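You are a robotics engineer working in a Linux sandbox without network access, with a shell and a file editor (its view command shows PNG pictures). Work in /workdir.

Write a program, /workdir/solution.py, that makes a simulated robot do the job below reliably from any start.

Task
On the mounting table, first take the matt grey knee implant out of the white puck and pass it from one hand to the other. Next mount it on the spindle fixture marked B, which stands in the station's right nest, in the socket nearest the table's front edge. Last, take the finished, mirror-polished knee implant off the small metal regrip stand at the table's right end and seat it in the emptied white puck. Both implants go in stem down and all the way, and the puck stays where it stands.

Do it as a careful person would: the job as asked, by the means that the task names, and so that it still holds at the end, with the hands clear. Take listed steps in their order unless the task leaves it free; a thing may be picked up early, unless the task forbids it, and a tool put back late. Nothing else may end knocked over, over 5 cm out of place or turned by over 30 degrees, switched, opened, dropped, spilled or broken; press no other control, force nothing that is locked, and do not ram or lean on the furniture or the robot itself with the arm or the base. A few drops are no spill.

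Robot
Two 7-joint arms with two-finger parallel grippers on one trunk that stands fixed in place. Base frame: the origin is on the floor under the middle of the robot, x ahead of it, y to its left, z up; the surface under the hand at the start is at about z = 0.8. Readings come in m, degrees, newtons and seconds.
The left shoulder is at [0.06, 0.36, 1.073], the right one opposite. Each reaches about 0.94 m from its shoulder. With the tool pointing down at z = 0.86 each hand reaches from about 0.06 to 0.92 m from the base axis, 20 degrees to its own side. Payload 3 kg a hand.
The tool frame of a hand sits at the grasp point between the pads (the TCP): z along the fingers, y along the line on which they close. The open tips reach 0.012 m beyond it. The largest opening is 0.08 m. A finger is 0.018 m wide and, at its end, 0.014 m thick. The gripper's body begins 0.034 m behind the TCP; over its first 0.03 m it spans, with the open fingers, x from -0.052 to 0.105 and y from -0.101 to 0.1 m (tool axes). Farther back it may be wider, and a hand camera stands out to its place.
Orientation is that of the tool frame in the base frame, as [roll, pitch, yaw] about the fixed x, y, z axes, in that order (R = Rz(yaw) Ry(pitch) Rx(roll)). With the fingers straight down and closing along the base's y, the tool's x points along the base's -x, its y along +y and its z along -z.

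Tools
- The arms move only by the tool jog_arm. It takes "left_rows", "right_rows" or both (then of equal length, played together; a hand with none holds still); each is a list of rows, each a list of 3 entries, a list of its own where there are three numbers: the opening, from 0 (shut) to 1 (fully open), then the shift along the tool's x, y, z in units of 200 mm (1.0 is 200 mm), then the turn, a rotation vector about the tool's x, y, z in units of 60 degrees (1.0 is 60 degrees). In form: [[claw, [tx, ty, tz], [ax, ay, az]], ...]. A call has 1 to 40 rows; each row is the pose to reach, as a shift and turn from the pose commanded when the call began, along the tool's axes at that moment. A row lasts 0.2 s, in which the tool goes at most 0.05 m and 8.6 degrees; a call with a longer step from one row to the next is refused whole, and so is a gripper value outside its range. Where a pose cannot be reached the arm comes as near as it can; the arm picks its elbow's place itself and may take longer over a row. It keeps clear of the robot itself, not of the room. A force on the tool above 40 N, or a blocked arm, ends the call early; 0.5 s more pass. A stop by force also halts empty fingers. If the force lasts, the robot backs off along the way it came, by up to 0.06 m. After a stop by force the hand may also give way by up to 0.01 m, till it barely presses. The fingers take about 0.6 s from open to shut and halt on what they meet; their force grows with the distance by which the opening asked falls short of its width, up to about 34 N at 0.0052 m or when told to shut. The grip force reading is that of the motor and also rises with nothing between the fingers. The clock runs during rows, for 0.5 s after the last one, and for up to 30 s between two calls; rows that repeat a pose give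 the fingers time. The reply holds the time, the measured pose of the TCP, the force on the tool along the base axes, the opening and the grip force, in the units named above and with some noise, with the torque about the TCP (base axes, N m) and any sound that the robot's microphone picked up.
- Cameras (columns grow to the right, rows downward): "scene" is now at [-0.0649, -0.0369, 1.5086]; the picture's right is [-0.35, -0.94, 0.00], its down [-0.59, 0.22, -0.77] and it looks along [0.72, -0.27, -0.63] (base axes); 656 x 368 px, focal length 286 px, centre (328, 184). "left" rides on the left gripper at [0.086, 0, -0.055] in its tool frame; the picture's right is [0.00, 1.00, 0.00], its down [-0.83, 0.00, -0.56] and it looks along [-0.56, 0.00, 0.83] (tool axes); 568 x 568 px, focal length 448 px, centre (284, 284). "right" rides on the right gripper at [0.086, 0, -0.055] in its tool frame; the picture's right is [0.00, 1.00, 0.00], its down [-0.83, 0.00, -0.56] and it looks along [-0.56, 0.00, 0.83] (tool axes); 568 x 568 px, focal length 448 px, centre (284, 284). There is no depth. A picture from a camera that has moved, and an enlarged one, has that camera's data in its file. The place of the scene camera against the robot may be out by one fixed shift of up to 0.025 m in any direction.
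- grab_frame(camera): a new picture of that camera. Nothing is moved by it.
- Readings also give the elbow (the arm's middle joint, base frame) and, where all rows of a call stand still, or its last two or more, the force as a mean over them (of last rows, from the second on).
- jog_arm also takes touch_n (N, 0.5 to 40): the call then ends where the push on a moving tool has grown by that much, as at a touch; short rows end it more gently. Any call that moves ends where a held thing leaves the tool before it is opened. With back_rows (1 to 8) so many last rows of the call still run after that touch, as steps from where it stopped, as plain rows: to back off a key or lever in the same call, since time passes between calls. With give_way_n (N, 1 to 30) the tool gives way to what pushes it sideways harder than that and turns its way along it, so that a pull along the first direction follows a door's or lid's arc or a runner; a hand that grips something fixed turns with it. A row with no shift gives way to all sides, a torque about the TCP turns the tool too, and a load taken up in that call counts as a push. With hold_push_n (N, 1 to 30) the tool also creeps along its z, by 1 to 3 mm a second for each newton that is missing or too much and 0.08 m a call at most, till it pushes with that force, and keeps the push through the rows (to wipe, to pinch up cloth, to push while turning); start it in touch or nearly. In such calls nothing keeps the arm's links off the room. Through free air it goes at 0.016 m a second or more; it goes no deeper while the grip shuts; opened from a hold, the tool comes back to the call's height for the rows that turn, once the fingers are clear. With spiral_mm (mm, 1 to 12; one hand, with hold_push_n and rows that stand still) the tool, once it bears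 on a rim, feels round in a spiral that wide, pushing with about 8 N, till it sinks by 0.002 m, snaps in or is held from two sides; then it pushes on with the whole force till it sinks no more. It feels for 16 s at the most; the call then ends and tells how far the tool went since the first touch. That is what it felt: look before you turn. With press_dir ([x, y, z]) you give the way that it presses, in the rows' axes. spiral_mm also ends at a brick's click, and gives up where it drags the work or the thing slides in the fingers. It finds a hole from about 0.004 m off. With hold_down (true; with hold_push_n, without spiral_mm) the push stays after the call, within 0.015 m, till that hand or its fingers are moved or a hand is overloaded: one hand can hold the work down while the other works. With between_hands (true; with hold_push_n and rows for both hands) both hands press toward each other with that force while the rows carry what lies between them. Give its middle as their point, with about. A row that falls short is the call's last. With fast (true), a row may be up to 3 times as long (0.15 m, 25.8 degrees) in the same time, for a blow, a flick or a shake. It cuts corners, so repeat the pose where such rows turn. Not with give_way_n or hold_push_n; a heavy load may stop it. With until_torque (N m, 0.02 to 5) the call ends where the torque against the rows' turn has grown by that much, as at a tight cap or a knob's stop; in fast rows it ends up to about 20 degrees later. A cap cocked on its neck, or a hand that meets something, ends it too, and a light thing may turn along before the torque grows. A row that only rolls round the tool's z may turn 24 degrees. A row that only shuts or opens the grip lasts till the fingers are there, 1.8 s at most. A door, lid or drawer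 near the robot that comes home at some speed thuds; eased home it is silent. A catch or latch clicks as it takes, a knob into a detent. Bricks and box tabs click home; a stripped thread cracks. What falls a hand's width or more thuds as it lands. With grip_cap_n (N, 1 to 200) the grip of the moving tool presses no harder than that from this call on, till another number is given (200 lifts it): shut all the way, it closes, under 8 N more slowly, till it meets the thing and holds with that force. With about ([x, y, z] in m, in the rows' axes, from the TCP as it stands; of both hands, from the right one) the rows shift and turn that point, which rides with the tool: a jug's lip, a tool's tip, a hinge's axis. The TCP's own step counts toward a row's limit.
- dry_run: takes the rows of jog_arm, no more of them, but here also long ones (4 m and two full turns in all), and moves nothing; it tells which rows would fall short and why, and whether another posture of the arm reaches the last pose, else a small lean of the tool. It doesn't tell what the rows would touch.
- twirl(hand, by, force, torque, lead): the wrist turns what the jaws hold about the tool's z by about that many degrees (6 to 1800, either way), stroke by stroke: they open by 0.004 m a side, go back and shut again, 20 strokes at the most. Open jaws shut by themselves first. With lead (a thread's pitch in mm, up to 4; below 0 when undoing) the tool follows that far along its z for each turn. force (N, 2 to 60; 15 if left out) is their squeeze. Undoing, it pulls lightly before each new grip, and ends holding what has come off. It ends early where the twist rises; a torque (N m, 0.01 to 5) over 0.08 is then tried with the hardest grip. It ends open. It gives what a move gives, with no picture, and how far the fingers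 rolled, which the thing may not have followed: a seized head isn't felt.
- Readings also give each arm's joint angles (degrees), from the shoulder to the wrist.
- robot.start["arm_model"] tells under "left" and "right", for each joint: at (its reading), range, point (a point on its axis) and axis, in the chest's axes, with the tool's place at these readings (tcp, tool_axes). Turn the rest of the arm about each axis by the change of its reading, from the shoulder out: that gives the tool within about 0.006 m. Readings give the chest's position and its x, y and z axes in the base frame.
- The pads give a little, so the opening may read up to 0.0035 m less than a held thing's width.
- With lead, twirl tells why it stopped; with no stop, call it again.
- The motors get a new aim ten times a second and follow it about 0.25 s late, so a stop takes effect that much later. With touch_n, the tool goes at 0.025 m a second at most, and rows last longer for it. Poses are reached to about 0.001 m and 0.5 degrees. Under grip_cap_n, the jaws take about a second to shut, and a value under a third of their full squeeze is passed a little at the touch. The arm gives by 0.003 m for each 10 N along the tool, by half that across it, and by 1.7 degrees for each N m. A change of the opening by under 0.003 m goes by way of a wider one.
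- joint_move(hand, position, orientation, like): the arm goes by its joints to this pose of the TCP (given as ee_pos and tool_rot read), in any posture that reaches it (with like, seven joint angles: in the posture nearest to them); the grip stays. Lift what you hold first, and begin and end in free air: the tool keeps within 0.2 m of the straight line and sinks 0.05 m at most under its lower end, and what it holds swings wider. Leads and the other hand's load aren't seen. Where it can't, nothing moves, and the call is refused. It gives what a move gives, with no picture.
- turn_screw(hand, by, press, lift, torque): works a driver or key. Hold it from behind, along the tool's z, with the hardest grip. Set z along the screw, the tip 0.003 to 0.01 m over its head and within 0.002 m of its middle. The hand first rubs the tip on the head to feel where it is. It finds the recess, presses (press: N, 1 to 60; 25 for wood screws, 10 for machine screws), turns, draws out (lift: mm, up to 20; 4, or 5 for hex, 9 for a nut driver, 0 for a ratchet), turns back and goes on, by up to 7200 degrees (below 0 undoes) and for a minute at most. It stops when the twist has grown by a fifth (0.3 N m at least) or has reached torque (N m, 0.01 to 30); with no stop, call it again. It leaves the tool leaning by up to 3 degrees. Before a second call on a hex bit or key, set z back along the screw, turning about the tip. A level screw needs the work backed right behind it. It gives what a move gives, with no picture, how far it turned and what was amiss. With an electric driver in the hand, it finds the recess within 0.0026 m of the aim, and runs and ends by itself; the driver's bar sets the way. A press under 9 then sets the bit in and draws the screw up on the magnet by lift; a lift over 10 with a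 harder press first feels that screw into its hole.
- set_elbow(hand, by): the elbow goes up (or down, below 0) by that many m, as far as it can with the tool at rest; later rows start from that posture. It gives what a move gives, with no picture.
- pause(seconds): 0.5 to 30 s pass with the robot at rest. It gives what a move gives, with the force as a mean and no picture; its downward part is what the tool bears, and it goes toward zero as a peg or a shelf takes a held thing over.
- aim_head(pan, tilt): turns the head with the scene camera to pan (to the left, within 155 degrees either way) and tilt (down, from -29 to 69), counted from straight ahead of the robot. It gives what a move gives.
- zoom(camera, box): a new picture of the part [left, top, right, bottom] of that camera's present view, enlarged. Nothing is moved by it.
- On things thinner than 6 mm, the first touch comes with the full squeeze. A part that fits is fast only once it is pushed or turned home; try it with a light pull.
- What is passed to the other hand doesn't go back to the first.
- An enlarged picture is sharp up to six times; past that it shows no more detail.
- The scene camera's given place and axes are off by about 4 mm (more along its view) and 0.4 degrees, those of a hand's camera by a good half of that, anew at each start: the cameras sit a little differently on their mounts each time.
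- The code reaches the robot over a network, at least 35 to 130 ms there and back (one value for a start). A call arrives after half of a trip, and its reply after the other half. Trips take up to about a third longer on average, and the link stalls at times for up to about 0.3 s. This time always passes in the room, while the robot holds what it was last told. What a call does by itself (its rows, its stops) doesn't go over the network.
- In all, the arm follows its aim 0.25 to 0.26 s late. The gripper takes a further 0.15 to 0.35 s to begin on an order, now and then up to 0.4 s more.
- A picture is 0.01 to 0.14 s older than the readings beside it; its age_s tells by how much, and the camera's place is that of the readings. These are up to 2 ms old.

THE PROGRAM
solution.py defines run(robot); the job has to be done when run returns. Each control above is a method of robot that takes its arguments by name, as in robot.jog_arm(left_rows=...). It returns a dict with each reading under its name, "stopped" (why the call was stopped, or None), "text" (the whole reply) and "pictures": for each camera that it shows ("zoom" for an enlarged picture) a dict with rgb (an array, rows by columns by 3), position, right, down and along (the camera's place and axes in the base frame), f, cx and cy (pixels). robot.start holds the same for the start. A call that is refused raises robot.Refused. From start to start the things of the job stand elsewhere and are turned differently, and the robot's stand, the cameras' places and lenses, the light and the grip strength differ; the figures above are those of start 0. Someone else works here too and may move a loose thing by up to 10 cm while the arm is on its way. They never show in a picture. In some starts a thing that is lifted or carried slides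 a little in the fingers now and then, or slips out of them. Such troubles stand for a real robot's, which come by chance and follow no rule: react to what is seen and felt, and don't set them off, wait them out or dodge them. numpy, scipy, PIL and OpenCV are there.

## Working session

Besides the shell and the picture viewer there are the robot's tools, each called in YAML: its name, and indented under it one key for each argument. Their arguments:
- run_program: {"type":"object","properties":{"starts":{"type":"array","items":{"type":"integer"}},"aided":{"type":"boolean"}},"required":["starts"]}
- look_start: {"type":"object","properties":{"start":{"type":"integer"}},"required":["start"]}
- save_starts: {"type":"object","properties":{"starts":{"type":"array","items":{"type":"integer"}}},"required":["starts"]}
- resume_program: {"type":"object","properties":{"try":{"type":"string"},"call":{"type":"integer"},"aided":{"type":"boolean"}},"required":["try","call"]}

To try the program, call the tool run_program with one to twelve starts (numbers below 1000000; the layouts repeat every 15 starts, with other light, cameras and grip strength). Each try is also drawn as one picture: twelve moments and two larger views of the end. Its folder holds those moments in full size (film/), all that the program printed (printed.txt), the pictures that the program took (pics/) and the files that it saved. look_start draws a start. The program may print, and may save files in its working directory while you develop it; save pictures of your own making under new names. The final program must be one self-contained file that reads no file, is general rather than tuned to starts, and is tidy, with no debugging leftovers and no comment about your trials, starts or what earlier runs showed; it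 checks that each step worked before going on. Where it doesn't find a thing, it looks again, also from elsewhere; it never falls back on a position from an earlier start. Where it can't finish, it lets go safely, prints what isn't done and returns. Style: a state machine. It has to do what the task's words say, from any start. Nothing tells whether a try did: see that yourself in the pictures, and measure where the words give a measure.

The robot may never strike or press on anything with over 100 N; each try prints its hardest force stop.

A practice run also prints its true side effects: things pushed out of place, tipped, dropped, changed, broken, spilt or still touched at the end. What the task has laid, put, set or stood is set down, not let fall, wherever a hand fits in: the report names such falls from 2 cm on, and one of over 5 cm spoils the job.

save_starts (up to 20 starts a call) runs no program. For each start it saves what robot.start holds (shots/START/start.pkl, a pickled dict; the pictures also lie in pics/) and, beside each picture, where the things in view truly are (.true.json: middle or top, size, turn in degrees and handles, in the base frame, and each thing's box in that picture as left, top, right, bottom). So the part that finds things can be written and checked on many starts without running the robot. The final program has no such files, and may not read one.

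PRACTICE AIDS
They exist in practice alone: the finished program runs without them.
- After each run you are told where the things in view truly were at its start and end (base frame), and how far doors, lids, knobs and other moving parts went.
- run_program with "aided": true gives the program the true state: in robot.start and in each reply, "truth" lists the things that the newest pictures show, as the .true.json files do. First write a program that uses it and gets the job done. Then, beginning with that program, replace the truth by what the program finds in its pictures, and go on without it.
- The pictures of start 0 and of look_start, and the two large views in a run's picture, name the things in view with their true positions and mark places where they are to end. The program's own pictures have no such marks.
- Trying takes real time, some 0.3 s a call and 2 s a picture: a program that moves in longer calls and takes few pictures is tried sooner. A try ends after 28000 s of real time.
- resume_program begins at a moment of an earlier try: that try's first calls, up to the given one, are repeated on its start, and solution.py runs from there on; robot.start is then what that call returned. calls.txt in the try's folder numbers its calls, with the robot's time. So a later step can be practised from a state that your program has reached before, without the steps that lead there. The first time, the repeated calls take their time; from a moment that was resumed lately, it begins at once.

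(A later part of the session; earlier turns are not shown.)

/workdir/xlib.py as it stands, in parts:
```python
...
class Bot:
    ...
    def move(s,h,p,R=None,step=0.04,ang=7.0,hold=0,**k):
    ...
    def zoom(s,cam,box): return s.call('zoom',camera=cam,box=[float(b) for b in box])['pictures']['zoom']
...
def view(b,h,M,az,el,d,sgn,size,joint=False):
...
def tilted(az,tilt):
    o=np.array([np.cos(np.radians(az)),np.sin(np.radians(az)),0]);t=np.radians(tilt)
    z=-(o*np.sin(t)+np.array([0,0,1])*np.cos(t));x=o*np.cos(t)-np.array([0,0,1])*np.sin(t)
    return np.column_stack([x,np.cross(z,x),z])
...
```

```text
   ## MOVED 27 jog_arm 57.0 {'name': 'matt knee implant', 'centre': [0.944, -0.296, 0.873], 'size': [0.06, 0.057, 0.078], 'yaw': -27.0, 'tilt': 116, 'foot_top_z': [0.821, 0.925]} -> {'name': 'matt knee implant', 'centre': [0.893, -0.33, 0.837], 'size': [0.06, 0.057, 0.078], 'yaw': -176.0, 'tilt': 149, 'foot_top_z': [0.789, 0.885]}
27 left move [ 0.7037 -0.0153  1.0691] err [ 23.3 -46.1 -27.5] ang 0.4 F [-1.5, -0.2, -0.2] q [157.1, -62.1, -115.5, 96.3, -51.0, 1.8, -16.8] stopped in row 3 (left hand): the force on the tool passed its limit at 40 N (the readings are from after the stop); the commanded pose is now the measured one
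28 left move [0.45 0.2  1.2 ] err [-0.1  0.5 -0.3] ang 0.4 F [1.3, -0.5, 0.0] q [73.1, -50.4, -38.5, 138.7, -35.4, 66.1, 20.4] 
29 right move [ 0.495 -0.5    1.2  ] err [ 0.4 -2.8  0.1] ang 0.5 F [-0.1, 0.3, -0.2] q [-11.6, -18.8, -5.8, 119.6, -1.4, 78.9, -36.7] 
30 right move [ 0.595 -0.6    1.12 ] err [-1.2 -1.4  0.2] ang 0.3 F [-0.7, -0.4, 0.4] q [-12.0, 4.8, -12.8, 105.3, 1.1, 69.8, -85.3] 
32 right move [ 0.595 -0.6    1.054] err [ 0.9 -2.1 -2.1] ang 0.3 F [-0.1, 0.2, -0.2] q [-12.2, 7.9, -12.6, 111.6, 1.9, 60.5, -85.8] 
33 right grip 0.0 gap 0.042 f 30.8 F [0.6, 0.1, -0.4] M [-0.01, -0.06, -0.01] 
34 right move [ 0.595 -0.6    1.104] err [ 1.  -3.4 -0.7] ang 0.3 F [-0.3, -0.5, -2.5] q [-12.3, 5.8, -12.7, 106.6, 1.3, 67.6, -85.6] 
LOST {'matt knee implant': {'name': 'matt knee implant', 'centre': [0.893, -0.33, 0.837], 'size': [0.06, 0.057, 0.078], 'yaw': -176.0, 'tilt': 149, 'foot_top_z': [0.789, 0.885]}, 'fixture B socket 1': {'name': 'fixture B socket 1', 'top': [0.746, 0.043, 1.03], 'size': [0.014, 0.014], 'yaw': -111.0}, 'polished knee implant': {'name': 'polished knee implant', 'centre': [0.595, -0.602, 1.083], 'size': [0.06, 0.057, 0.078], 'yaw': -30.0, 'tilt': 2, 'foot_top_z': [1.043, 1.123]}, 'white puck socket': {'name': 'white puck socket', 'top': [0.552, -0.25, 0.82], 'size': [0.014, 0.014], 'yaw': -90.0}, 'carrier puck': {'name': 'carrier puck', 'centre': [0.552, -0.25, 0.823], 'size': [0.092, 0.092, 0.046], 'yaw': -90.0, 'tilt': 0, 'foot_top_z': [0.8, 0.846]}}
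ABORT

start 7: the program ran to its end; ended at 70 s after 40 calls; force stops 0; side effects: none; picture: runs/012_start7/film.png
truly, at the start (base frame, m): matt knee implant middle [0.536, -0.25, 0.859], turned -90.0 degrees; fixture B socket 1 top [0.845, 0.04, 1.03], turned -110.0 degrees; polished knee implant middle [0.695, -0.6, 1.029], turned -30.0 degrees; white puck socket top [0.536, -0.25, 0.82], turned -90.0 degrees; spindle fixture middle [0.9, 0.04, 1.19], turned -90.0 degrees; right turning nest middle [0.9, 0.04, 0.959], turned to -0.0 degrees (shut 0.0, open 360.0)
truly, at the end (base frame, m): matt knee implant middle [0.845, 0.041, 1.069], turned 69.0 degrees; fixture B socket 1 top [0.845, 0.04, 1.03], turned -110.0 degrees; polished knee implant middle [0.534, -0.25, 0.859], turned -70.0 degrees; carrier puck middle [0.535, -0.25, 0.823], turned -90.0 degrees; catch tray middle [0.701, 0.03, 0.807], turned -90.0 degrees; right table drawer middle [0.621, -0.518, 0.665], slid to 0.0 (shut 0.0, open 0.38)
truly, parts that move: right turning nest turns from 0 (shut) to 360 (open) degrees: -0 at the start, -0 to -0 on the way, 0 at the end; right table drawer slides from 0 (shut) to 380 (open) mm: 0 at the start, 0 to 0 on the way, 0 at the end; middle table drawer slides from 0 (shut) to 380 (open) mm: 0 at the start, 0 to 0 on the way, 0 at the end; left turning nest turns from 0 (shut) to 360 (open) degrees: 0 at the start, 0 to 0 on the way, 0 at the end
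w's line, as far along as the tool got
sunk 0.03049999999999997 {'name': 'matt knee implant', 'centre': [0.846, 0.041, 1.069], 'size': [0.06, 0.057, 0.078], 'yaw': 69.0, 'tilt': 1, 'foot_top_z': [1.03, 1.108]}
21 left grip 1.0 gap 0.0797 f 0.1 F [0.3, 0.5, -0.5] M [0.01, -0.01, -0.01] 
22 left move [0.7544 0.0747 1.1124] err [-0.7 -0.1  0.5] ang 0.0 F [0.2, 0.1, -0.8] q [78.6, 39.1, -62.3, 97.2, 137.4, 13.4, -105.2] 
23 left move [0.45 0.2  1.2 ] err [-1.3  1.7 -1.1] ang 0.5 F [-0.8, -0.2, -0.3] q [139.8, 56.0, -137.9, 137.2, 47.8, 75.9, -44.3] 
24 right move [ 0.595 -0.5    1.2  ] err [ 0.4 -1.2  0.7] ang 0.1 F [-1.4, -0.7, -0.5] q [-18.6, -1.6, 3.7, 101.3, 0.2, 80.4, -34.8] 
25 right move [ 0.695 -0.6    1.12 ] err [2.8 0.1 0. ] ang 0.3 F [-0.2, -0.5, 0.8] q [-23.2, 23.5, 3.3, 79.1, -1.5, 77.7, -80.0] 
27 right move [ 0.695 -0.6    1.054] err [ 0.6 -1.8  0.2] ang 0.3 F [-0.1, -0.2, -0.2] q [-23.4, 24.4, 3.2, 87.3, -1.6, 68.5, -80.1] 
28 right grip 0.0 gap 0.0598 f 35.4 F [0.3, -0.1, -0.3] M [-0.02, -0.01, -0.02] 
29 right move [ 0.695 -0.6    1.104] err [-0.2 -1.3 -0.3] ang 0.3 F [0.7, 0.3, -3.0] q [-23.3, 23.1, 3.2, 82.1, -1.4, 75.1, -80.2] 
30 right move [ 0.536 -0.3    1.13 ] err [ 1.2 -1.2  1.2] ang 0.3 F [0.1, -0.8, -3.1] q [-8.4, -14.2, 14.3, 124.7, 3.7, 69.3, -16.1] 
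31 right move [ 0.536 -0.25   0.929] err [ 2.8  1.3 -0.4] ang 0.3 F [0.0, 0.4, -3.1] q [-5.2, 3.3, 18.2, 138.2, -1.5, 38.8, -6.1] 
33 right move [ 0.533 -0.252  0.915] err [ 3.5 -0.1  0.3] ang 0.3 F [0.4, 0.0, -2.0] q [-5.3, 4.6, 17.9, 139.1, -2.2, 36.8, -6.0] 
35 right move [ 0.532 -0.251  0.915] err [2.6 0.  0.3] ang 0.3 F [0.3, -0.4, -2.4] q [-5.2, 4.3, 18.0, 139.4, -2.1, 36.7, -5.9] 
37 right move [ 0.533 -0.25   0.915] err [2.4 0.  0.2] ang 0.3 F [-0.2, 0.8, -3.0] q [-5.1, 4.5, 18.0, 139.2, -2.2, 36.7, -5.7] 
38 right move [ 0.533 -0.25   0.879] err [ 0.6 -0.9  5.4] ang 0.3 F [-1.3, 0.3, -3.6] q [-4.8, 8.4, 17.3, 140.1, -4.5, 32.0, -4.1] stopped in row 13 (right hand): the force on the tool changed by as much as was asked; the commanded pose now lies on the row's line, as far along as the tool got
sunk 0.03080000000000005 {'name': 'polished knee implant', 'centre': [0.534, -0.25, 0.859], 'size': [0.06, 0.057, 0.078], 'yaw': -70.0, 'tilt': 1, 'foot_top_z': [0.82, 0.898]}
39 right grip 1.0 gap 0.0801 f 0.1 F [0.0, 0.0, 0.6] M [0.0, 0.01, 0.01] 
40 right move [ 0.5338 -0.251   0.9644] err [-1.5  0.4  0.6] ang 0.0 F [0.0, -0.1, 0.6] q [-4.9, -2.1, 18.0, 138.1, 1.1, 44.0, -8.1] 
DONE

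start 8: the program ran to its end; ended at 66 s after 40 calls; force stops 0; side effects: none; picture: runs/012_start8/film.png
truly, at the start (base frame, m): matt knee implant middle [0.428, -0.35, 0.859], turned -90.0 degrees; fixture B socket 1 top [0.745, -0.06, 1.03], turned -110.0 degrees; polished knee implant middle [0.595, -0.7, 1.029], turned -30.0 degrees; white puck socket top [0.428, -0.35, 0.82], turned -90.0 degrees; spindle fixture middle [0.8, -0.06, 1.19], turned -90.0 degrees
truly, at the end (base frame, m): matt knee implant middle [0.495, -0.255, 0.838], turned -108.0 degrees; fixture B socket 1 top [0.745, -0.06, 1.03], turned -110.0 degrees; polished knee implant middle [0.426, -0.353, 0.859], turned -70.0 degrees; white puck socket top [0.425, -0.353, 0.82], turned -90.0 degrees; carrier puck middle [0.425, -0.353, 0.823], turned -90.0 degrees; catch tray middle [0.593, -0.07, 0.807], turned -90.0 degrees; right turning nest middle [0.8, -0.06, 0.959], turned to -0.0 degrees (shut 0.0, open 360.0); catch tray middle [0.593, 0.25, 0.807], turned -90.0 degrees; spindle fixture middle [0.8, -0.06, 1.19], turned -90.0 degrees; right table drawer middle [0.521, -0.618, 0.665], slid to 0.0 (shut 0.0, open 0.38); middle table drawer middle [0.52, 0.207, 0.665], slid to 0.0 (shut 0.0, open 0.38)
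truly, parts that move: right table drawer slides from 0 (shut) to 380 (open) mm: 0 at the start, 0 to 0 on the way, 0 at the end; right turning nest turns from 0 (shut) to 360 (open) degrees: -0 at the start, -0 to -0 on the way, -0 at the end; middle table drawer slides from 0 (shut) to 380 (open) mm: 0 at the start, 0 to 0 on the way, 0 at the end; left turning nest turns from 0 (shut) to 360 (open) degrees: 0 at the start, 0 to 0 on the way, 0 at the end
ilt': 149, 'foot_top_z': [0.798, 0.902]} -> {'name': 'matt knee implant', 'centre': [0.505, -0.258, 0.837], 'size': [0.06, 0.057, 0.078], 'yaw': -108.0, 'tilt': 145, 'foot_top_z': [0.788, 0.885]}
25 left move [1.2127 0.3282 1.4174] err [-679.2 -418.4 -404. ] ang 46.4 F [0.4, -0.6, 0.0] q [150.7, -72.1, -92.6, 131.2, 28.0, -32.6, -95.6] 
   ## MOVED 26 jog_arm 41.9 {'name': 'matt knee implant', 'centre': [0.505, -0.258, 0.837], 'size': [0.06, 0.057, 0.078], 'yaw': -108.0, 'tilt': 145, 'foot_top_z': [0.788, 0.885]} -> {'name': 'matt knee implant', 'centre': [0.497, -0.255, 0.838], 'size': [0.06, 0.057, 0.078], 'yaw': -108.0, 'tilt': 159, 'foot_top_z': [0.791, 0.885]}
26 left move [0.45 0.2  1.2 ] err [  12.4 -237.5 -209.1] ang 57.5 F [-0.6, -0.5, -0.7] q [142.6, -52.0, -99.8, 149.7, 5.0, -32.9, -61.3] 
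27 right move [ 0.495 -0.5    1.2  ] err [ 0.4  0.  -0.6] ang 0.1 F [0.1, -1.1, -0.6] q [-9.1, -19.0, -7.5, 119.8, -2.3, 79.0, -35.6] 
28 right move [ 0.595 -0.7    1.12 ] err [-0.3 -0.1 -0.1] ang 0.1 F [0.5, -0.6, 0.4] q [-15.9, 14.3, -18.8, 93.3, 4.8, 73.3, -95.5] 
30 right move [ 0.595 -0.7    1.054] err [0.  0.3 0.3] ang 0.1 F [0.5, 0.6, -0.5] q [-16.1, 16.4, -18.2, 100.2, 5.7, 64.4, -96.0] 
31 right grip 0.0 gap 0.0597 f 20.8 F [-0.5, 0.1, 0.4] M [0.03, -0.02, 0.04] 
32 right move [ 0.595 -0.7    1.104] err [0.5 0.2 0.5] ang 0.1 F [-0.3, 0.2, -3.3] q [-16.2, 14.7, -18.2, 95.1, 4.9, 71.2, -95.5] 
33 right move [ 0.425 -0.403  1.13 ] err [0.4 0.2 1.3] ang 0.1 F [-1.1, 0.3, -2.5] q [-8.8, -34.4, 1.8, 142.7, 1.0, 71.6, -27.7] 
34 right move [ 0.425 -0.353  0.929] err [-0.3  0.2  1.1] ang 0.1 F [1.5, 1.3, -2.9] q [-5.1, -17.5, 6.8, 161.4, 3.6, 36.0, -21.5] 
36 right move [ 0.426 -0.353  0.914] err [-0.8  0.1  0.3] ang 0.1 F [1.4, 0.0, -3.1] q [-5.2, -14.6, 6.9, 161.8, 3.4, 32.8, -21.4] 
38 right move [ 0.426 -0.353  0.878] err [ 0.2 -0.5  6.3] ang 0.1 F [-0.7, 0.0, -3.0] q [-5.4, -8.9, 7.0, 162.3, 2.7, 26.6, -20.9] stopped in row 13 (right hand): the force on the tool changed by as much as was asked; the commanded pose now lies on the row's line, as far along as the tool got
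sunk 0.030100000000000016 {'name': 'polished knee implant', 'centre': [0.426, -0.353, 0.859], 'size': [0.06, 0.057, 0.078], 'yaw': -70.0, 'tilt': 0, 'foot_top_z': [0.82, 0.898]}
39 right grip 1.0 gap 0.0802 f 0.1 F [0.1, -0.6, 0.1] M [0.0, 0.02, 0.0] 
40 right move [ 0.4262 -0.3536  0.9643] err [-0.7  0.2  0. ] ang 0.1 F [0.3, 0.4, -0.8] q [-4.6, -22.5, 6.1, 159.5, 3.6, 42.9, -21.7] 
DONE

start 9: the program ran to its end; ended at 16 s after 10 calls; force stops 0; side effects: none; picture: runs/012_start9/film.png
truly, at the start (base frame, m): matt knee implant middle [0.411, -0.3, 0.859], turned -90.0 degrees; fixture B socket 1 top [0.745, -0.01, 1.03], turned -110.0 degrees; polished knee implant middle [0.578, -0.666, 1.029], turned 133.0 degrees; white puck socket top [0.411, -0.3, 0.82], turned -90.0 degrees
truly, at the end (base frame, m): matt knee implant middle [0.578, -0.358, 0.839], turned -170.0 degrees; fixture B socket 1 top [0.745, -0.01, 1.03], turned -110.0 degrees; white puck socket top [0.409, -0.294, 0.82], turned -92.0 degrees; carrier puck middle [0.409, -0.294, 0.823], turned -92.0 degrees; catch tray middle [0.576, -0.02, 0.807], turned -90.0 degrees; spindle fixture middle [0.8, 0.31, 1.19], turned -90.0 degrees; right turning nest middle [0.8, -0.01, 0.959], turned to -0.0 degrees (shut 0.0, open 360.0); spindle fixture middle [0.8, -0.01, 1.19], turned -90.0 degrees; catch tray middle [0.576, 0.3, 0.807], turned -90.0 degrees
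truly, parts that move: right table drawer slides from 0 (shut) to 380 (open) mm: 0 at the start, 0 to 0 on the way, 0 at the end; right turning nest turns from 0 (shut) to 360 (open) degrees: -0 at the start, -0 to -0 on the way, -0 at the end
2 left move [0.42 0.2  1.2 ] err [ 2.1  0.9 -0.3] ang 0 F [-0.5, -0.6, 0.2] q [39.5, -30.5, -12.5, 129.1, -6.2, 81.0, 29.6] 
3 right move [ 0.39 -0.3   0.95] err [-0.9  0.8 -1.7] ang 0.0 F [0.1, 0.0, 0.2] q [6.5, -26.4, 4.5, 165.6, 3.1, 40.7, 8.3] 
5 right move [ 0.39 -0.3   0.88] err [-1.   0.3  0.3] ang 0.0 F [-0.6, -0.4, -0.3] q [6.1, -13.2, 5.1, 167.9, 2.7, 25.2, 8.6] 
6 right grip 0.0 gap 0.0599 f 36.8 F [0.6, -0.5, -0.3] M [0.06, 0.02, 0.0] 
7 right move [ 0.39 -0.3   0.93] err [-0.3  0.7  0.4] ang 0.2 F [0.4, 0.2, -2.2] q [6.5, -23.2, 4.6, 166.4, 3.2, 37.0, 8.2] 
   ## MOVED 8 jog_arm 13.5 {'name': 'white puck socket', 'top': [0.411, -0.3, 0.82], 'size': [0.014, 0.014], 'yaw': -90.0} -> {'name': 'white puck socket', 'top': [0.409, -0.294, 0.82], 'size': [0.014, 0.014], 'yaw': -92.0}
   ## MOVED 8 jog_arm 13.5 {'name': 'carrier puck', 'centre': [0.411, -0.3, 0.823], 'size': [0.092, 0.092, 0.046], 'yaw': -90.0, 'tilt': 0, 'foot_top_z': [0.8, 0.846]} -> {'name': 'carrier puck', 'centre': [0.409, -0.294, 0.823], 'size': [0.092, 0.092, 0.046], 'yaw': -92.0, 'tilt': 0, 'foot_top_z': [0.8, 0.846]}
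   ## SLID 8 jog_arm 13.5 right [-21.4   0.3  21.3] -> [  13.1 -191.7  116.6] tilt 166 gap 0.0002 [0.579, -0.358, 0.839]
8 right move [ 0.4986 -0.1407  0.98  ] err [-55.2 -80.9 -24.8] ang 51.2 F [0.9, 0.6, 0.3] q [17.6, -13.6, 2.3, 152.9, 0.6, 40.7, -29.4] stopped in row 9 (right hand): the held thing left the tool; the commanded pose is now the measured one
   ## SLID 9 pause 16.1 right [  13.1 -191.7  116.6] -> [   8.1 -185.5  116. ] tilt 179 gap 0.0002 [0.577, -0.351, 0.839]
LOST {'matt knee implant': {'name': 'matt knee implant', 'centre': [0.577, -0.351, 0.839], 'size': [0.06, 0.057, 0.078], 'yaw': -170.0, 'tilt': 179, 'foot_top_z': [0.8, 0.878]}, 'fixture B socket 1': {'name': 'fixture B socket 1', 'top': [0.745, -0.01, 1.03], 'size': [0.014, 0.014], 'yaw': -110.0}, 'polished knee implant': {'name': 'polished knee implant', 'centre': [0.578, -0.666, 1.029], 'size': [0.06, 0.057, 0.078], 'yaw': 133.0, 'tilt': 0, 'foot_top_z': [0.99, 1.068]}, 'white puck socket': {'name': 'white puck socket', 'top': [0.409, -0.294, 0.82], 'size': [0.014, 0.014], 'yaw': -92.0}, 'carrier puck': {'name': 'carrier puck', 'centre': [0.409, -0.294, 0.823], 'size': [0.092, 0.092, 0.046], 'yaw': -92.0, 'tilt': 0, 'foot_top_z': [0.8, 0.846]}}
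   ## SLID 10 grab_frame None right [   8.1 -185.5  116. ] -> [   9.7 -188.2  116. ] tilt 174 gap 0.0002 [0.578, -0.354, 0.839]
ABORT

start 10: the program ran to its end; ended at 74 s after 37 calls; force stops 0; side effects: none; picture: runs/012_start10/film.png
truly, at the start (base frame, m): matt knee implant middle [0.593, -0.25, 0.859], turned -90.0 degrees; fixture B socket 1 top [0.795, 0.04, 1.03], turned -110.0 degrees; polished knee implant middle [0.645, -0.6, 1.029], turned -30.0 degrees; white puck socket top [0.593, -0.25, 0.82], turned -90.0 degrees; spindle fixture middle [0.85, 0.04, 1.19], turned -90.0 degrees; right turning nest middle [0.85, 0.04, 0.959], turned to -0.0 degrees (shut 0.0, open 360.0)
truly, at the end (base frame, m): matt knee implant middle [0.795, 0.041, 1.069], turned 70.0 degrees; fixture B socket 1 top [0.795, 0.04, 1.03], turned -110.0 degrees; polished knee implant middle [0.594, -0.25, 0.859], turned -70.0 degrees; white puck socket top [0.593, -0.25, 0.82], turned -90.0 degrees; carrier puck middle [0.593, -0.25, 0.823], turned -90.0 degrees; catch tray middle [0.758, 0.03, 0.807], turned -90.0 degrees; right turning nest middle [0.85, 0.04, 0.959], turned to 0.0 degrees (shut 0.0, open 360.0); right table drawer middle [0.571, -0.518, 0.665], slid to 0.0 (shut 0.0, open 0.38); spindle fixture middle [0.85, 0.04, 1.19], turned -90.0 degrees; spindle fixture middle [0.85, 0.36, 1.19], turned -90.0 degrees
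truly, parts that move: right turning nest turns from 0 (shut) to 360 (open) degrees: -0 at the start, -0 to -0 on the way, 0 at the end; right table drawer slides from 0 (shut) to 380 (open) mm: 0 at the start, 0 to 0 on the way, 0 at the end; middle table drawer slides from 0 (shut) to 380 (open) mm: 0 at the start, 0 to 0 on the way, 0 at the end; left turning nest turns from 0 (shut) to 360 (open) degrees: 0 at the start, 0 to 0 on the way, 0 at the end
 65.9] 
20 left move [0.7743 0.0475 1.081 ] err [0.6 0.5 5. ] ang 0.1 F [0.1, 0.4, -0.2] q [140.8, -80.1, -90.0, 100.3, -142.8, 43.9, 70.6] stopped in row 13 (left hand): the force on the tool changed by as much as was asked; the commanded pose now lies on the row's line, as far along as the tool got
sunk 0.031299999999999883 {'name': 'matt knee implant', 'centre': [0.795, 0.041, 1.069], 'size': [0.06, 0.057, 0.078], 'yaw': 70.0, 'tilt': 0, 'foot_top_z': [1.03, 1.108]}
21 left grip 1.0 gap 0.08 f 0.1 F [-0.3, 0.7, 0.2] M [0.01, 0.0, -0.01] 
22 left move [0.7043 0.0738 1.1134] err [-0.4 -0.4 -0.1] ang 0.1 F [-0.1, 0.7, -0.5] q [129.3, -75.9, -85.3, 117.0, -140.6, 48.8, 74.7] 
23 left move [0.45 0.2  1.2 ] err [-0.7 -0.5  0.4] ang 0.4 F [1.1, 0.3, 0.1] q [101.6, -73.4, -47.0, 135.4, -59.2, 88.7, 38.0] 
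24 right move [ 0.545 -0.5    1.2  ] err [ 1.   0.7 -0.1] ang 0.2 F [-0.6, 0.5, -0.4] q [-14.9, -10.3, -1.0, 111.3, 0.0, 79.0, -36.1] 
25 right move [ 0.645 -0.6    1.12 ] err [ 0.9  0.8 -0.7] ang 0.1 F [0.1, -0.1, -0.4] q [-18.2, 13.5, -4.5, 93.8, 1.0, 72.8, -82.9] 
27 right move [ 0.645 -0.6    1.054] err [ 0.8 -0.7  0.2] ang 0.1 F [0.3, -0.2, -0.2] q [-18.3, 15.6, -4.4, 100.4, 1.2, 64.1, -83.1] 
28 right grip 0.0 gap 0.0598 f 31.6 F [0.5, -0.2, -0.7] M [0.0, -0.02, 0.0] 
29 right move [ 0.645 -0.6    1.104] err [ 0.7 -0.5 -0.4] ang 0.1 F [0.5, -0.3, -2.7] q [-18.3, 13.9, -4.4, 95.5, 1.1, 70.7, -83.0] 
30 right move [ 0.593 -0.3    1.13 ] err [-0.4 -0.9  0.3] ang 0.2 F [0.7, -0.7, -3.5] q [-2.0, -4.3, 8.0, 114.7, 0.9, 69.5, -14.4] 
31 right move [ 0.593 -0.25   0.929] err [-0.2  0.7 -0.5] ang 0.4 F [0.0, -0.2, -4.2] q [1.5, 10.8, 10.2, 127.8, -2.5, 41.4, -6.8] 
33 right move [ 0.594 -0.251  0.915] err [-0.1  0.   0.2] ang 0.4 F [0.6, -0.6, -2.1] q [1.5, 12.4, 10.0, 128.0, -3.0, 39.7, -6.7] 
35 right move [ 0.594 -0.251  0.879] err [0.4 0.4 5.1] ang 0.4 F [-0.3, 0.0, -3.2] q [1.9, 16.1, 9.5, 128.3, -4.1, 35.8, -5.9] stopped in row 13 (right hand): the force on the tool changed by as much as was asked; the commanded pose now lies on the row's line, as far along as the tool got
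sunk 0.031100000000000017 {'name': 'polished knee implant', 'centre': [0.594, -0.25, 0.859], 'size': [0.06, 0.057, 0.078], 'yaw': -70.0, 'tilt': 1, 'foot_top_z': [0.82, 0.899]}
36 right grip 1.0 gap 0.08 f 0.1 F [0.9, -0.7, 0.6] M [-0.01, 0.0, 0.03] 
37 right move [ 0.5944 -0.2509  0.9641] err [-0.5  0.3 -0.6] ang 0.0 F [0.1, -0.5, -0.8] q [1.3, 7.4, 10.3, 126.4, -1.5, 46.2, -7.7] 
DONE

start 11: the program ran to its end; ended at 15 s after 9 calls; force stops 0; side effects: none; picture: runs/012_start11/film.png
truly, at the start (base frame, m): matt knee implant middle [0.454, -0.3, 0.859], turned -90.0 degrees; fixture B socket 1 top [0.795, -0.01, 1.03], turned -110.0 degrees; polished knee implant middle [0.645, -0.65, 1.029], turned -30.0 degrees; white puck socket top [0.454, -0.3, 0.82], turned -90.0 degrees
truly, at the end (base frame, m): matt knee implant middle [0.696, -0.41, 0.835], turned 153.0 degrees; fixture B socket 1 top [0.795, -0.01, 1.03], turned -110.0 degrees; white puck socket top [0.454, -0.3, 0.82], turned -90.0 degrees; carrier puck middle [0.454, -0.3, 0.823], turned -90.0 degrees; catch tray middle [0.619, -0.02, 0.807], turned -90.0 degrees; right table drawer middle [0.571, -0.568, 0.665], slid to 0.0 (shut 0.0, open 0.38); spindle fixture middle [0.85, 0.31, 1.19], turned -90.0 degrees
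truly, parts that move: right table drawer slides from 0 (shut) to 380 (open) mm: 0 at the start, 0 to 0 on the way, 0 at the end
2 left move [0.42 0.2  1.2 ] err [ 1.3 -0.4 -0.1] ang 0 F [0.6, -0.2, 0.0] q [31.1, -29.9, -5.6, 129.1, -2.8, 80.7, 26.7] 
3 right move [ 0.433 -0.3    0.95 ] err [-1.6  0.5 -1.1] ang 0.0 F [-0.3, -0.9, -0.2] q [-7.9, -19.0, 18.4, 158.4, 9.2, 40.1, 2.5] 
5 right move [ 0.433 -0.3    0.88 ] err [-0.6  0.4 -0.2] ang 0.0 F [-0.6, 0.3, 0.1] q [-9.6, -6.7, 20.0, 160.4, 5.3, 26.0, 5.5] 
6 right grip 0.0 gap 0.0597 f 30.5 F [0.9, 0.7, -0.2] M [-0.02, 0.02, 0.01] 
   ## heard thud
7 right move [ 0.433 -0.3    0.93 ] err [0.1 0.5 0.3] ang 0.0 F [0.4, 0.8, 0.6] q [-7.9, -15.8, 18.5, 159.0, 8.4, 36.3, 3.1] 
   ## SLID 8 pause 15.0 right [-213.9   16.5   85.3] -> [-265.1 -106.5   94.7] tilt 136 gap 0.0004 [0.698, -0.406, 0.836]
LOST {'matt knee implant': {'name': 'matt knee implant', 'centre': [0.698, -0.406, 0.836], 'size': [0.06, 0.057, 0.078], 'yaw': 153.0, 'tilt': 136, 'foot_top_z': [0.788, 0.884]}, 'fixture B socket 1': {'name': 'fixture B socket 1', 'top': [0.795, -0.01, 1.03], 'size': [0.014, 0.014], 'yaw': -110.0}, 'polished knee implant': {'name': 'polished knee implant', 'centre': [0.645, -0.65, 1.029], 'size': [0.06, 0.057, 0.078], 'yaw': -30.0, 'tilt': 0, 'foot_top_z': [0.99, 1.068]}, 'white puck socket': {'name': 'white puck socket', 'top': [0.454, -0.3, 0.82], 'size': [0.014, 0.014], 'yaw': -90.0}, 'carrier puck': {'name': 'carrier puck', 'centre': [0.454, -0.3, 0.823], 'size': [0.092, 0.092, 0.046], 'yaw': -90.0, 'tilt': 0, 'foot_top_z': [0.8, 0.846]}}
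   ## SLID 9 grab_frame None right [-265.1 -106.5   94.7] -> [-262.1 -111.5   96.7] tilt 126 gap 0.0004 [0.695, -0.411, 0.834]
ABORT
```

```bash
cd /workdir; for s in 3 6; do echo == $s; sed -n 1,22p runs/012_start$s/printed.txt | cut -c1-200; done; cat > x1.py <<'EOF'
def run(robot):
    b=Bot(robot)
    b.zoom('left',[20,380,150,510])
    T=np.array([0.45,-0.15,1.15])
    b.move('left',[0.42,0.25,1.2])
    b.move('right',T,tilted(180,0),hold=2)
    view(b,'left',T+[0,-0.04,0],120,-12,0.25,-1,0.04)
    view(b,'left',T+[0,-0.04,0],100,-15,0.25,-1,0.04)
    b.move('right',T,tilted(270,0),hold=2)
    view(b,'left',T+[0.04,0,0],92,0,0.28,-1,0.04)
EOF
cat xlib.py x1.py > solution.py
```

```text
== 3
2 left move [0.42 0.2  1.2 ] err [ 2.1 -1.3 -0.6] ang 0 F [-0.2, -0.7, 0.2] q [38.7, -30.4, -11.7, 129.1, -5.7, 80.7, 29.5] 
3 right move [ 0.426 -0.3    0.95 ] err [ 0.8  0.4 -1.8] ang 0.0 F [0.5, -0.4, 0.9] q [6.0, -19.0, 3.6, 159.4, 1.9, 39.6, 8.0] 
5 right move [ 0.426 -0.3    0.88 ] err [-0.8  0.6  0. ] ang 0.0 F [-0.2, 0.4, -0.8] q [5.6, -7.4, 4.1, 161.7, 1.2, 25.8, 8.6] 
6 right grip 0.0 gap 0.06 f 30.1 F [0.0, -1.2, 0.4] M [0.01, 0.0, 0.0] 
7 right move [ 0.426 -0.3    0.93 ] err [ 0.3 -0.3  0.7] ang 0.2 F [0.4, 0.7, -2.5] q [5.8, -16.3, 3.7, 160.2, 1.8, 36.3, 7.9] 
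8 right move [ 0.5486 -0.1407  0.98  ] err [ 0.6 -0.1  0.4] ang 0.1 F [0.3, 0.5, -3.5] q [18.3, 4.5, 5.9, 127.4, -0.6, 48.2, -75.6] 
9 left move [ 0.5281 -0.0243  1.0034] err [-1.2 -1.2 -0.1] ang 0.3 F [1.0, -0.1, 0.3] q [133.3, -67.3, -97.4, 139.4, 0.4, -8.8, -76.8] 
10 left move [ 0.5422 -0.0983  0.976 ] err [-0.7 -0.6  0.1] ang 0.2 F [-0.4, 0.0, 0.3] q [148.8, -70.2, -103.2, 128.5, 0.1, -12.8, -77.2] 
11 left grip 0.0 gap 0.0597 f 29.6 F [1.3, 0.4, 0.6] M [-0.09, -0.02, -0.05] 
12 right grip 1.0 gap 0.0801 f 0.1 F [-0.9, -0.9, 0.3] M [-0.01, 0.0, 0.01] 
13 right move [ 0.5521 -0.1604  1.04  ] err [ 0.8 -0.5  0.2] ang 0.1 F [-0.2, -0.2, 0.3] q [16.9, -0.9, 5.0, 124.4, 0.2, 56.5, -78.3] 
14 right move [ 0.5486 -0.2907  1.13  ] err [ 1.5 -0.9 -0.1] ang 0.3 F [-0.9, 0.6, -0.2] q [10.6, -11.4, -2.5, 122.6, -0.3, 68.8, -91.9] 
15 left move [0.6616 0.0386 1.126 ] err [-67.2 -79.  -85.6] ang 34.3 F [0.4, 0.6, -3.6] q [151.6, -46.6, -109.4, 131.2, 0.4, -32.4, -46.9] 
16 left move [ 0.7743 -0.0025  1.122 ] err [-125.9 -112.4  -85.5] ang 34.4 F [-0.5, 0.2, -3.3] q [163.8, -69.2, -96.7, 106.4, 37.7, -32.3, -100.0] 
18 left move [0.9093 0.1205 1.202 ] err [-251.5 -233.5 -160.8] ang 34.5 F [0.1, -0.4, -3.2] q [163.7, -72.9, -93.1, 103.2, 42.9, -32.8, -109.2] 
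20 left move [1.0343 0.2415 1.278 ] err [-367.2 -350.5 -233.2] ang 35.0 F [-0.5, 0.0, -2.8] q [163.6, -71.9, -93.0, 100.9, 47.8, -30.6, -113.4] 
22 left move [1.1503 0.3585 1.351 ] err [-478.5 -466.1 -304.1] ang 35.0 F [-0.2, -0.1, -1.8] q [163.7, -70.9, -93.6, 100.0, 48.9, -29.4, -113.6] 
23 left move [1.1503 0.3585 1.315 ] err [-479.8 -466.5 -305.3] ang 35.0 F [0.3, -0.4, -3.2] q [163.6, -76.0, -94.7, 101.9, 40.8, -30.9, -110.3] 
sunk 0.0371999999999999 {'name': 'matt knee implant', 'centre': [0.683, -0.126, 0.993], 'size': [0.06, 0.057, 0.078], 'yaw': 35.0, 'tilt': 1, 'foot_top_z': [0.953, 1.033]}
   ## MOVED 24 jog_arm 42.3 {'name': 'matt knee implant', 'centre': [0.683, -0.126, 0.993], 'size': [0.06, 0.057, 0.078], 'yaw': 35.0, 'tilt': 1, 'foot_top_z': [0.953, 1.033]} -> {'name': 'matt knee i
   ## heard thud
24 left grip 1.0 gap 0.0801 f 0.1 F [-0.4, 0.5, -0.2] M [0.02, -0.01, -0.01] 
== 6
2 left move [0.42 0.2  1.2 ] err [-1.  -0.5  0.1] ang 0 F [-1.1, -0.1, -0.3] q [26.9, -30.2, -2.3, 129.5, -1.0, 80.6, 25.0] 
3 right move [ 0.531 -0.25   0.95 ] err [-1.1 -1.4  3.1] ang 0.0 F [0.6, -1.2, 0.1] q [8.4, -1.1, 4.6, 139.1, 0.1, 42.0, 12.9] 
5 right move [ 0.531 -0.25   0.88 ] err [0.2 0.2 0.8] ang 0.0 F [0.6, -0.3, 0.0] q [8.5, 8.3, 4.5, 140.6, -1.3, 31.1, 14.1] 
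6 right grip 0.0 gap 0.0601 f 32.3 F [0.2, 0.3, 0.1] M [0.0, -0.01, 0.0] 
7 right move [ 0.531 -0.25   0.93 ] err [-0.9 -0.2  0.1] ang 0.1 F [-0.3, 0.2, -3.3] q [8.4, 1.7, 4.7, 139.8, -0.2, 38.6, 13.3] 
8 right move [ 0.4986 -0.0907  0.98  ] err [-0.9 -0.1  1.4] ang 0.2 F [-0.5, -0.9, -2.8] q [17.0, 0.9, 14.6, 131.8, -0.2, 47.2, -68.4] 
9 left move [0.4781 0.0257 1.0034] err [-0.5  0.6 -0.6] ang 0.1 F [-0.2, 0.6, -0.7] q [120.7, -67.7, -92.0, 152.2, 8.7, -10.3, -85.8] 
10 left move [ 0.4902 -0.0493  0.976 ] err [ 0.  -0.6  0.6] ang 0.2 F [0.1, -0.6, -0.1] q [138.5, -70.3, -98.4, 142.3, 8.0, -17.3, -85.6] 
11 left grip 0.0 gap 0.0598 f 32.2 F [0.0, -0.3, -0.3] M [-0.07, -0.03, -0.03] 
12 right grip 1.0 gap 0.0798 f 0.1 F [-0.7, -0.1, 0.1] M [0.01, -0.03, 0.01] 
13 right move [ 0.5021 -0.1104  1.04  ] err [-0.7 -1.   0.1] ang 0.2 F [-0.3, 0.0, 0.3] q [15.9, -5.2, 13.3, 129.4, 1.5, 55.6, -71.8] 
14 right move [ 0.4986 -0.2407  1.13  ] err [-0.9 -4.3  0.5] ang 0.4 F [0.9, 0.1, -0.6] q [10.4, -18.9, 3.8, 130.0, 1.6, 68.7, -86.8] 
15 left move [0.6116 0.0886 1.126 ] err [-82.1 -88.  -99. ] ang 40.5 F [0.2, 0.2, -3.7] q [136.8, -50.8, -101.2, 145.8, -5.7, -32.9, -51.4] 
16 left move [0.7243 0.0475 1.122 ] err [-138.7 -153.8 -102.1] ang 40.4 F [-0.1, 0.4, -2.3] q [161.1, -53.5, -111.8, 123.6, 1.0, -29.9, -53.3] 
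   ## SLID 18 jog_arm 36.3 left [ 8.7 -0.2 26.2] -> [11.1  0.2 25.4] tilt 5 gap 0.0598 [0.765, -0.11, 1.083]
18 left move [0.8733 0.2125 1.219 ] err [-118.7 -305.3 -116.9] ang 38.7 F [-4.0, -5.2, 1.1] q [164.8, -59.6, -116.4, 89.3, -28.8, -2.3, -26.6] stopped in row 22 (left hand): the force on the tool pass
20 left move [0.7356 0.0582 1.1231] err [   8.2 -140.7  -20.8] ang 1.5 F [-2.0, -3.3, -2.5] q [160.0, -63.3, -112.0, 90.5, -47.2, 0.6, -14.2] stopped in row 5 (left hand): the force on the tool passed
22 left move [0.7368 0.0595 1.1193] err [   2.  -135.2  -15.7] ang 0.4 F [-0.8, -1.6, -3.2] q [158.4, -62.6, -111.7, 92.7, -47.3, -0.6, -13.7] stopped in row 3 (left hand): the force on the tool passe
23 left move [ 0.7388 -0.0757  1.0676] err [ 0.  -0.1 35.5] ang 0.1 F [-1.1, 0.0, -3.0] q [158.4, -62.7, -111.7, 92.7, -47.3, -0.6, -13.8] stopped in row 2 (left hand): the force on the tool changed b
sunk 0.0004999999999999449 {'name': 'matt knee implant', 'centre': [0.748, -0.093, 1.085], 'size': [0.06, 0.057, 0.078], 'yaw': 29.0, 'tilt': 5, 'foot_top_z': [1.043, 1.126]}
   ## SLID 24 jog_arm 53.6 left [10.4 -0.4 24.5] -> [11.8 -0.  23.9] tilt 16 gap 0.0598 [0.747, -0.091, 1.011]
SPIRAL stopped in row 3 (left hand): it sank and bears again, or is held from two sides; the commanded pose is now the measured one stopped in row 3 (left hand): it sank and bears again, or is held fr
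```

run_program:
  starts: [0]
  aided: true

```text
start 0: the program ran to its end; ended at 17 s after 13 calls; force stops 0; side effects: none; picture: runs/013_start0/film.png
truly, at the start (base frame, m): matt knee implant middle [0.53, -0.3, 0.859], turned -90.0 degrees; fixture B socket 1 top [0.845, -0.01, 1.03], turned -110.0 degrees; polished knee implant middle [0.695, -0.65, 1.029], turned -30.0 degrees; white puck socket top [0.53, -0.3, 0.82], turned -90.0 degrees; spindle fixture middle [0.9, -0.01, 1.19], turned -90.0 degrees
truly, at the end (base frame, m): matt knee implant middle [0.53, -0.3, 0.859], turned -90.0 degrees; fixture B socket 1 top [0.845, -0.01, 1.03], turned -110.0 degrees; polished knee implant middle [0.695, -0.65, 1.029], turned -30.0 degrees; white puck socket top [0.53, -0.3, 0.82], turned -90.0 degrees; carrier puck middle [0.53, -0.3, 0.823], turned -90.0 degrees; spindle fixture middle [0.9, -0.01, 1.19], turned -90.0 degrees; catch tray middle [0.695, -0.02, 0.807], turned -90.0 degrees
2 left move [0.42 0.25 1.2 ] err [-1.3 -0.8 -0.3] ang 0 F [0.2, -0.8, -0.3] q [29.0, -33.9, -9.1, 131.9, -5.0, 81.6, 22.1] 
3 right move [ 0.45 -0.15  1.15] err [ 2.1 -0.5 -0.8] ang 0.0 F [0.2, 0.5, 0.4] q [5.0, -22.1, 20.2, 128.7, 7.8, 72.3, 21.4] 
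4 left move [ 0.3692 -0.0501  1.1566] err [ 1.  -1.4 -2.7] ang 0.3 F [-0.5, 0.6, -1.1] q [79.5, -19.4, -29.7, 158.1, -9.7, -27.9, -3.7] 
7 left move [ 0.4219 -0.0308  1.1482] err [-0.5  1.4 -2.2] ang 0.3 F [-0.4, 0.1, 0.1] q [119.6, -51.0, -84.8, 144.8, -67.4, -9.4, 5.3] 
10 right move [ 0.45 -0.15  1.15] err [-0.2 -0.5  0.1] ang 0.1 F [0.3, 0.4, -0.8] q [19.2, -21.2, 7.9, 129.0, 3.0, 72.1, -64.4] 
11 left move [0.4835 0.0365 1.1901] err [-0.3  1.2 -1.2] ang 0.2 F [0.7, 1.0, 0.0] q [115.5, -75.2, -69.9, 134.2, -46.1, 40.3, -23.6]
```

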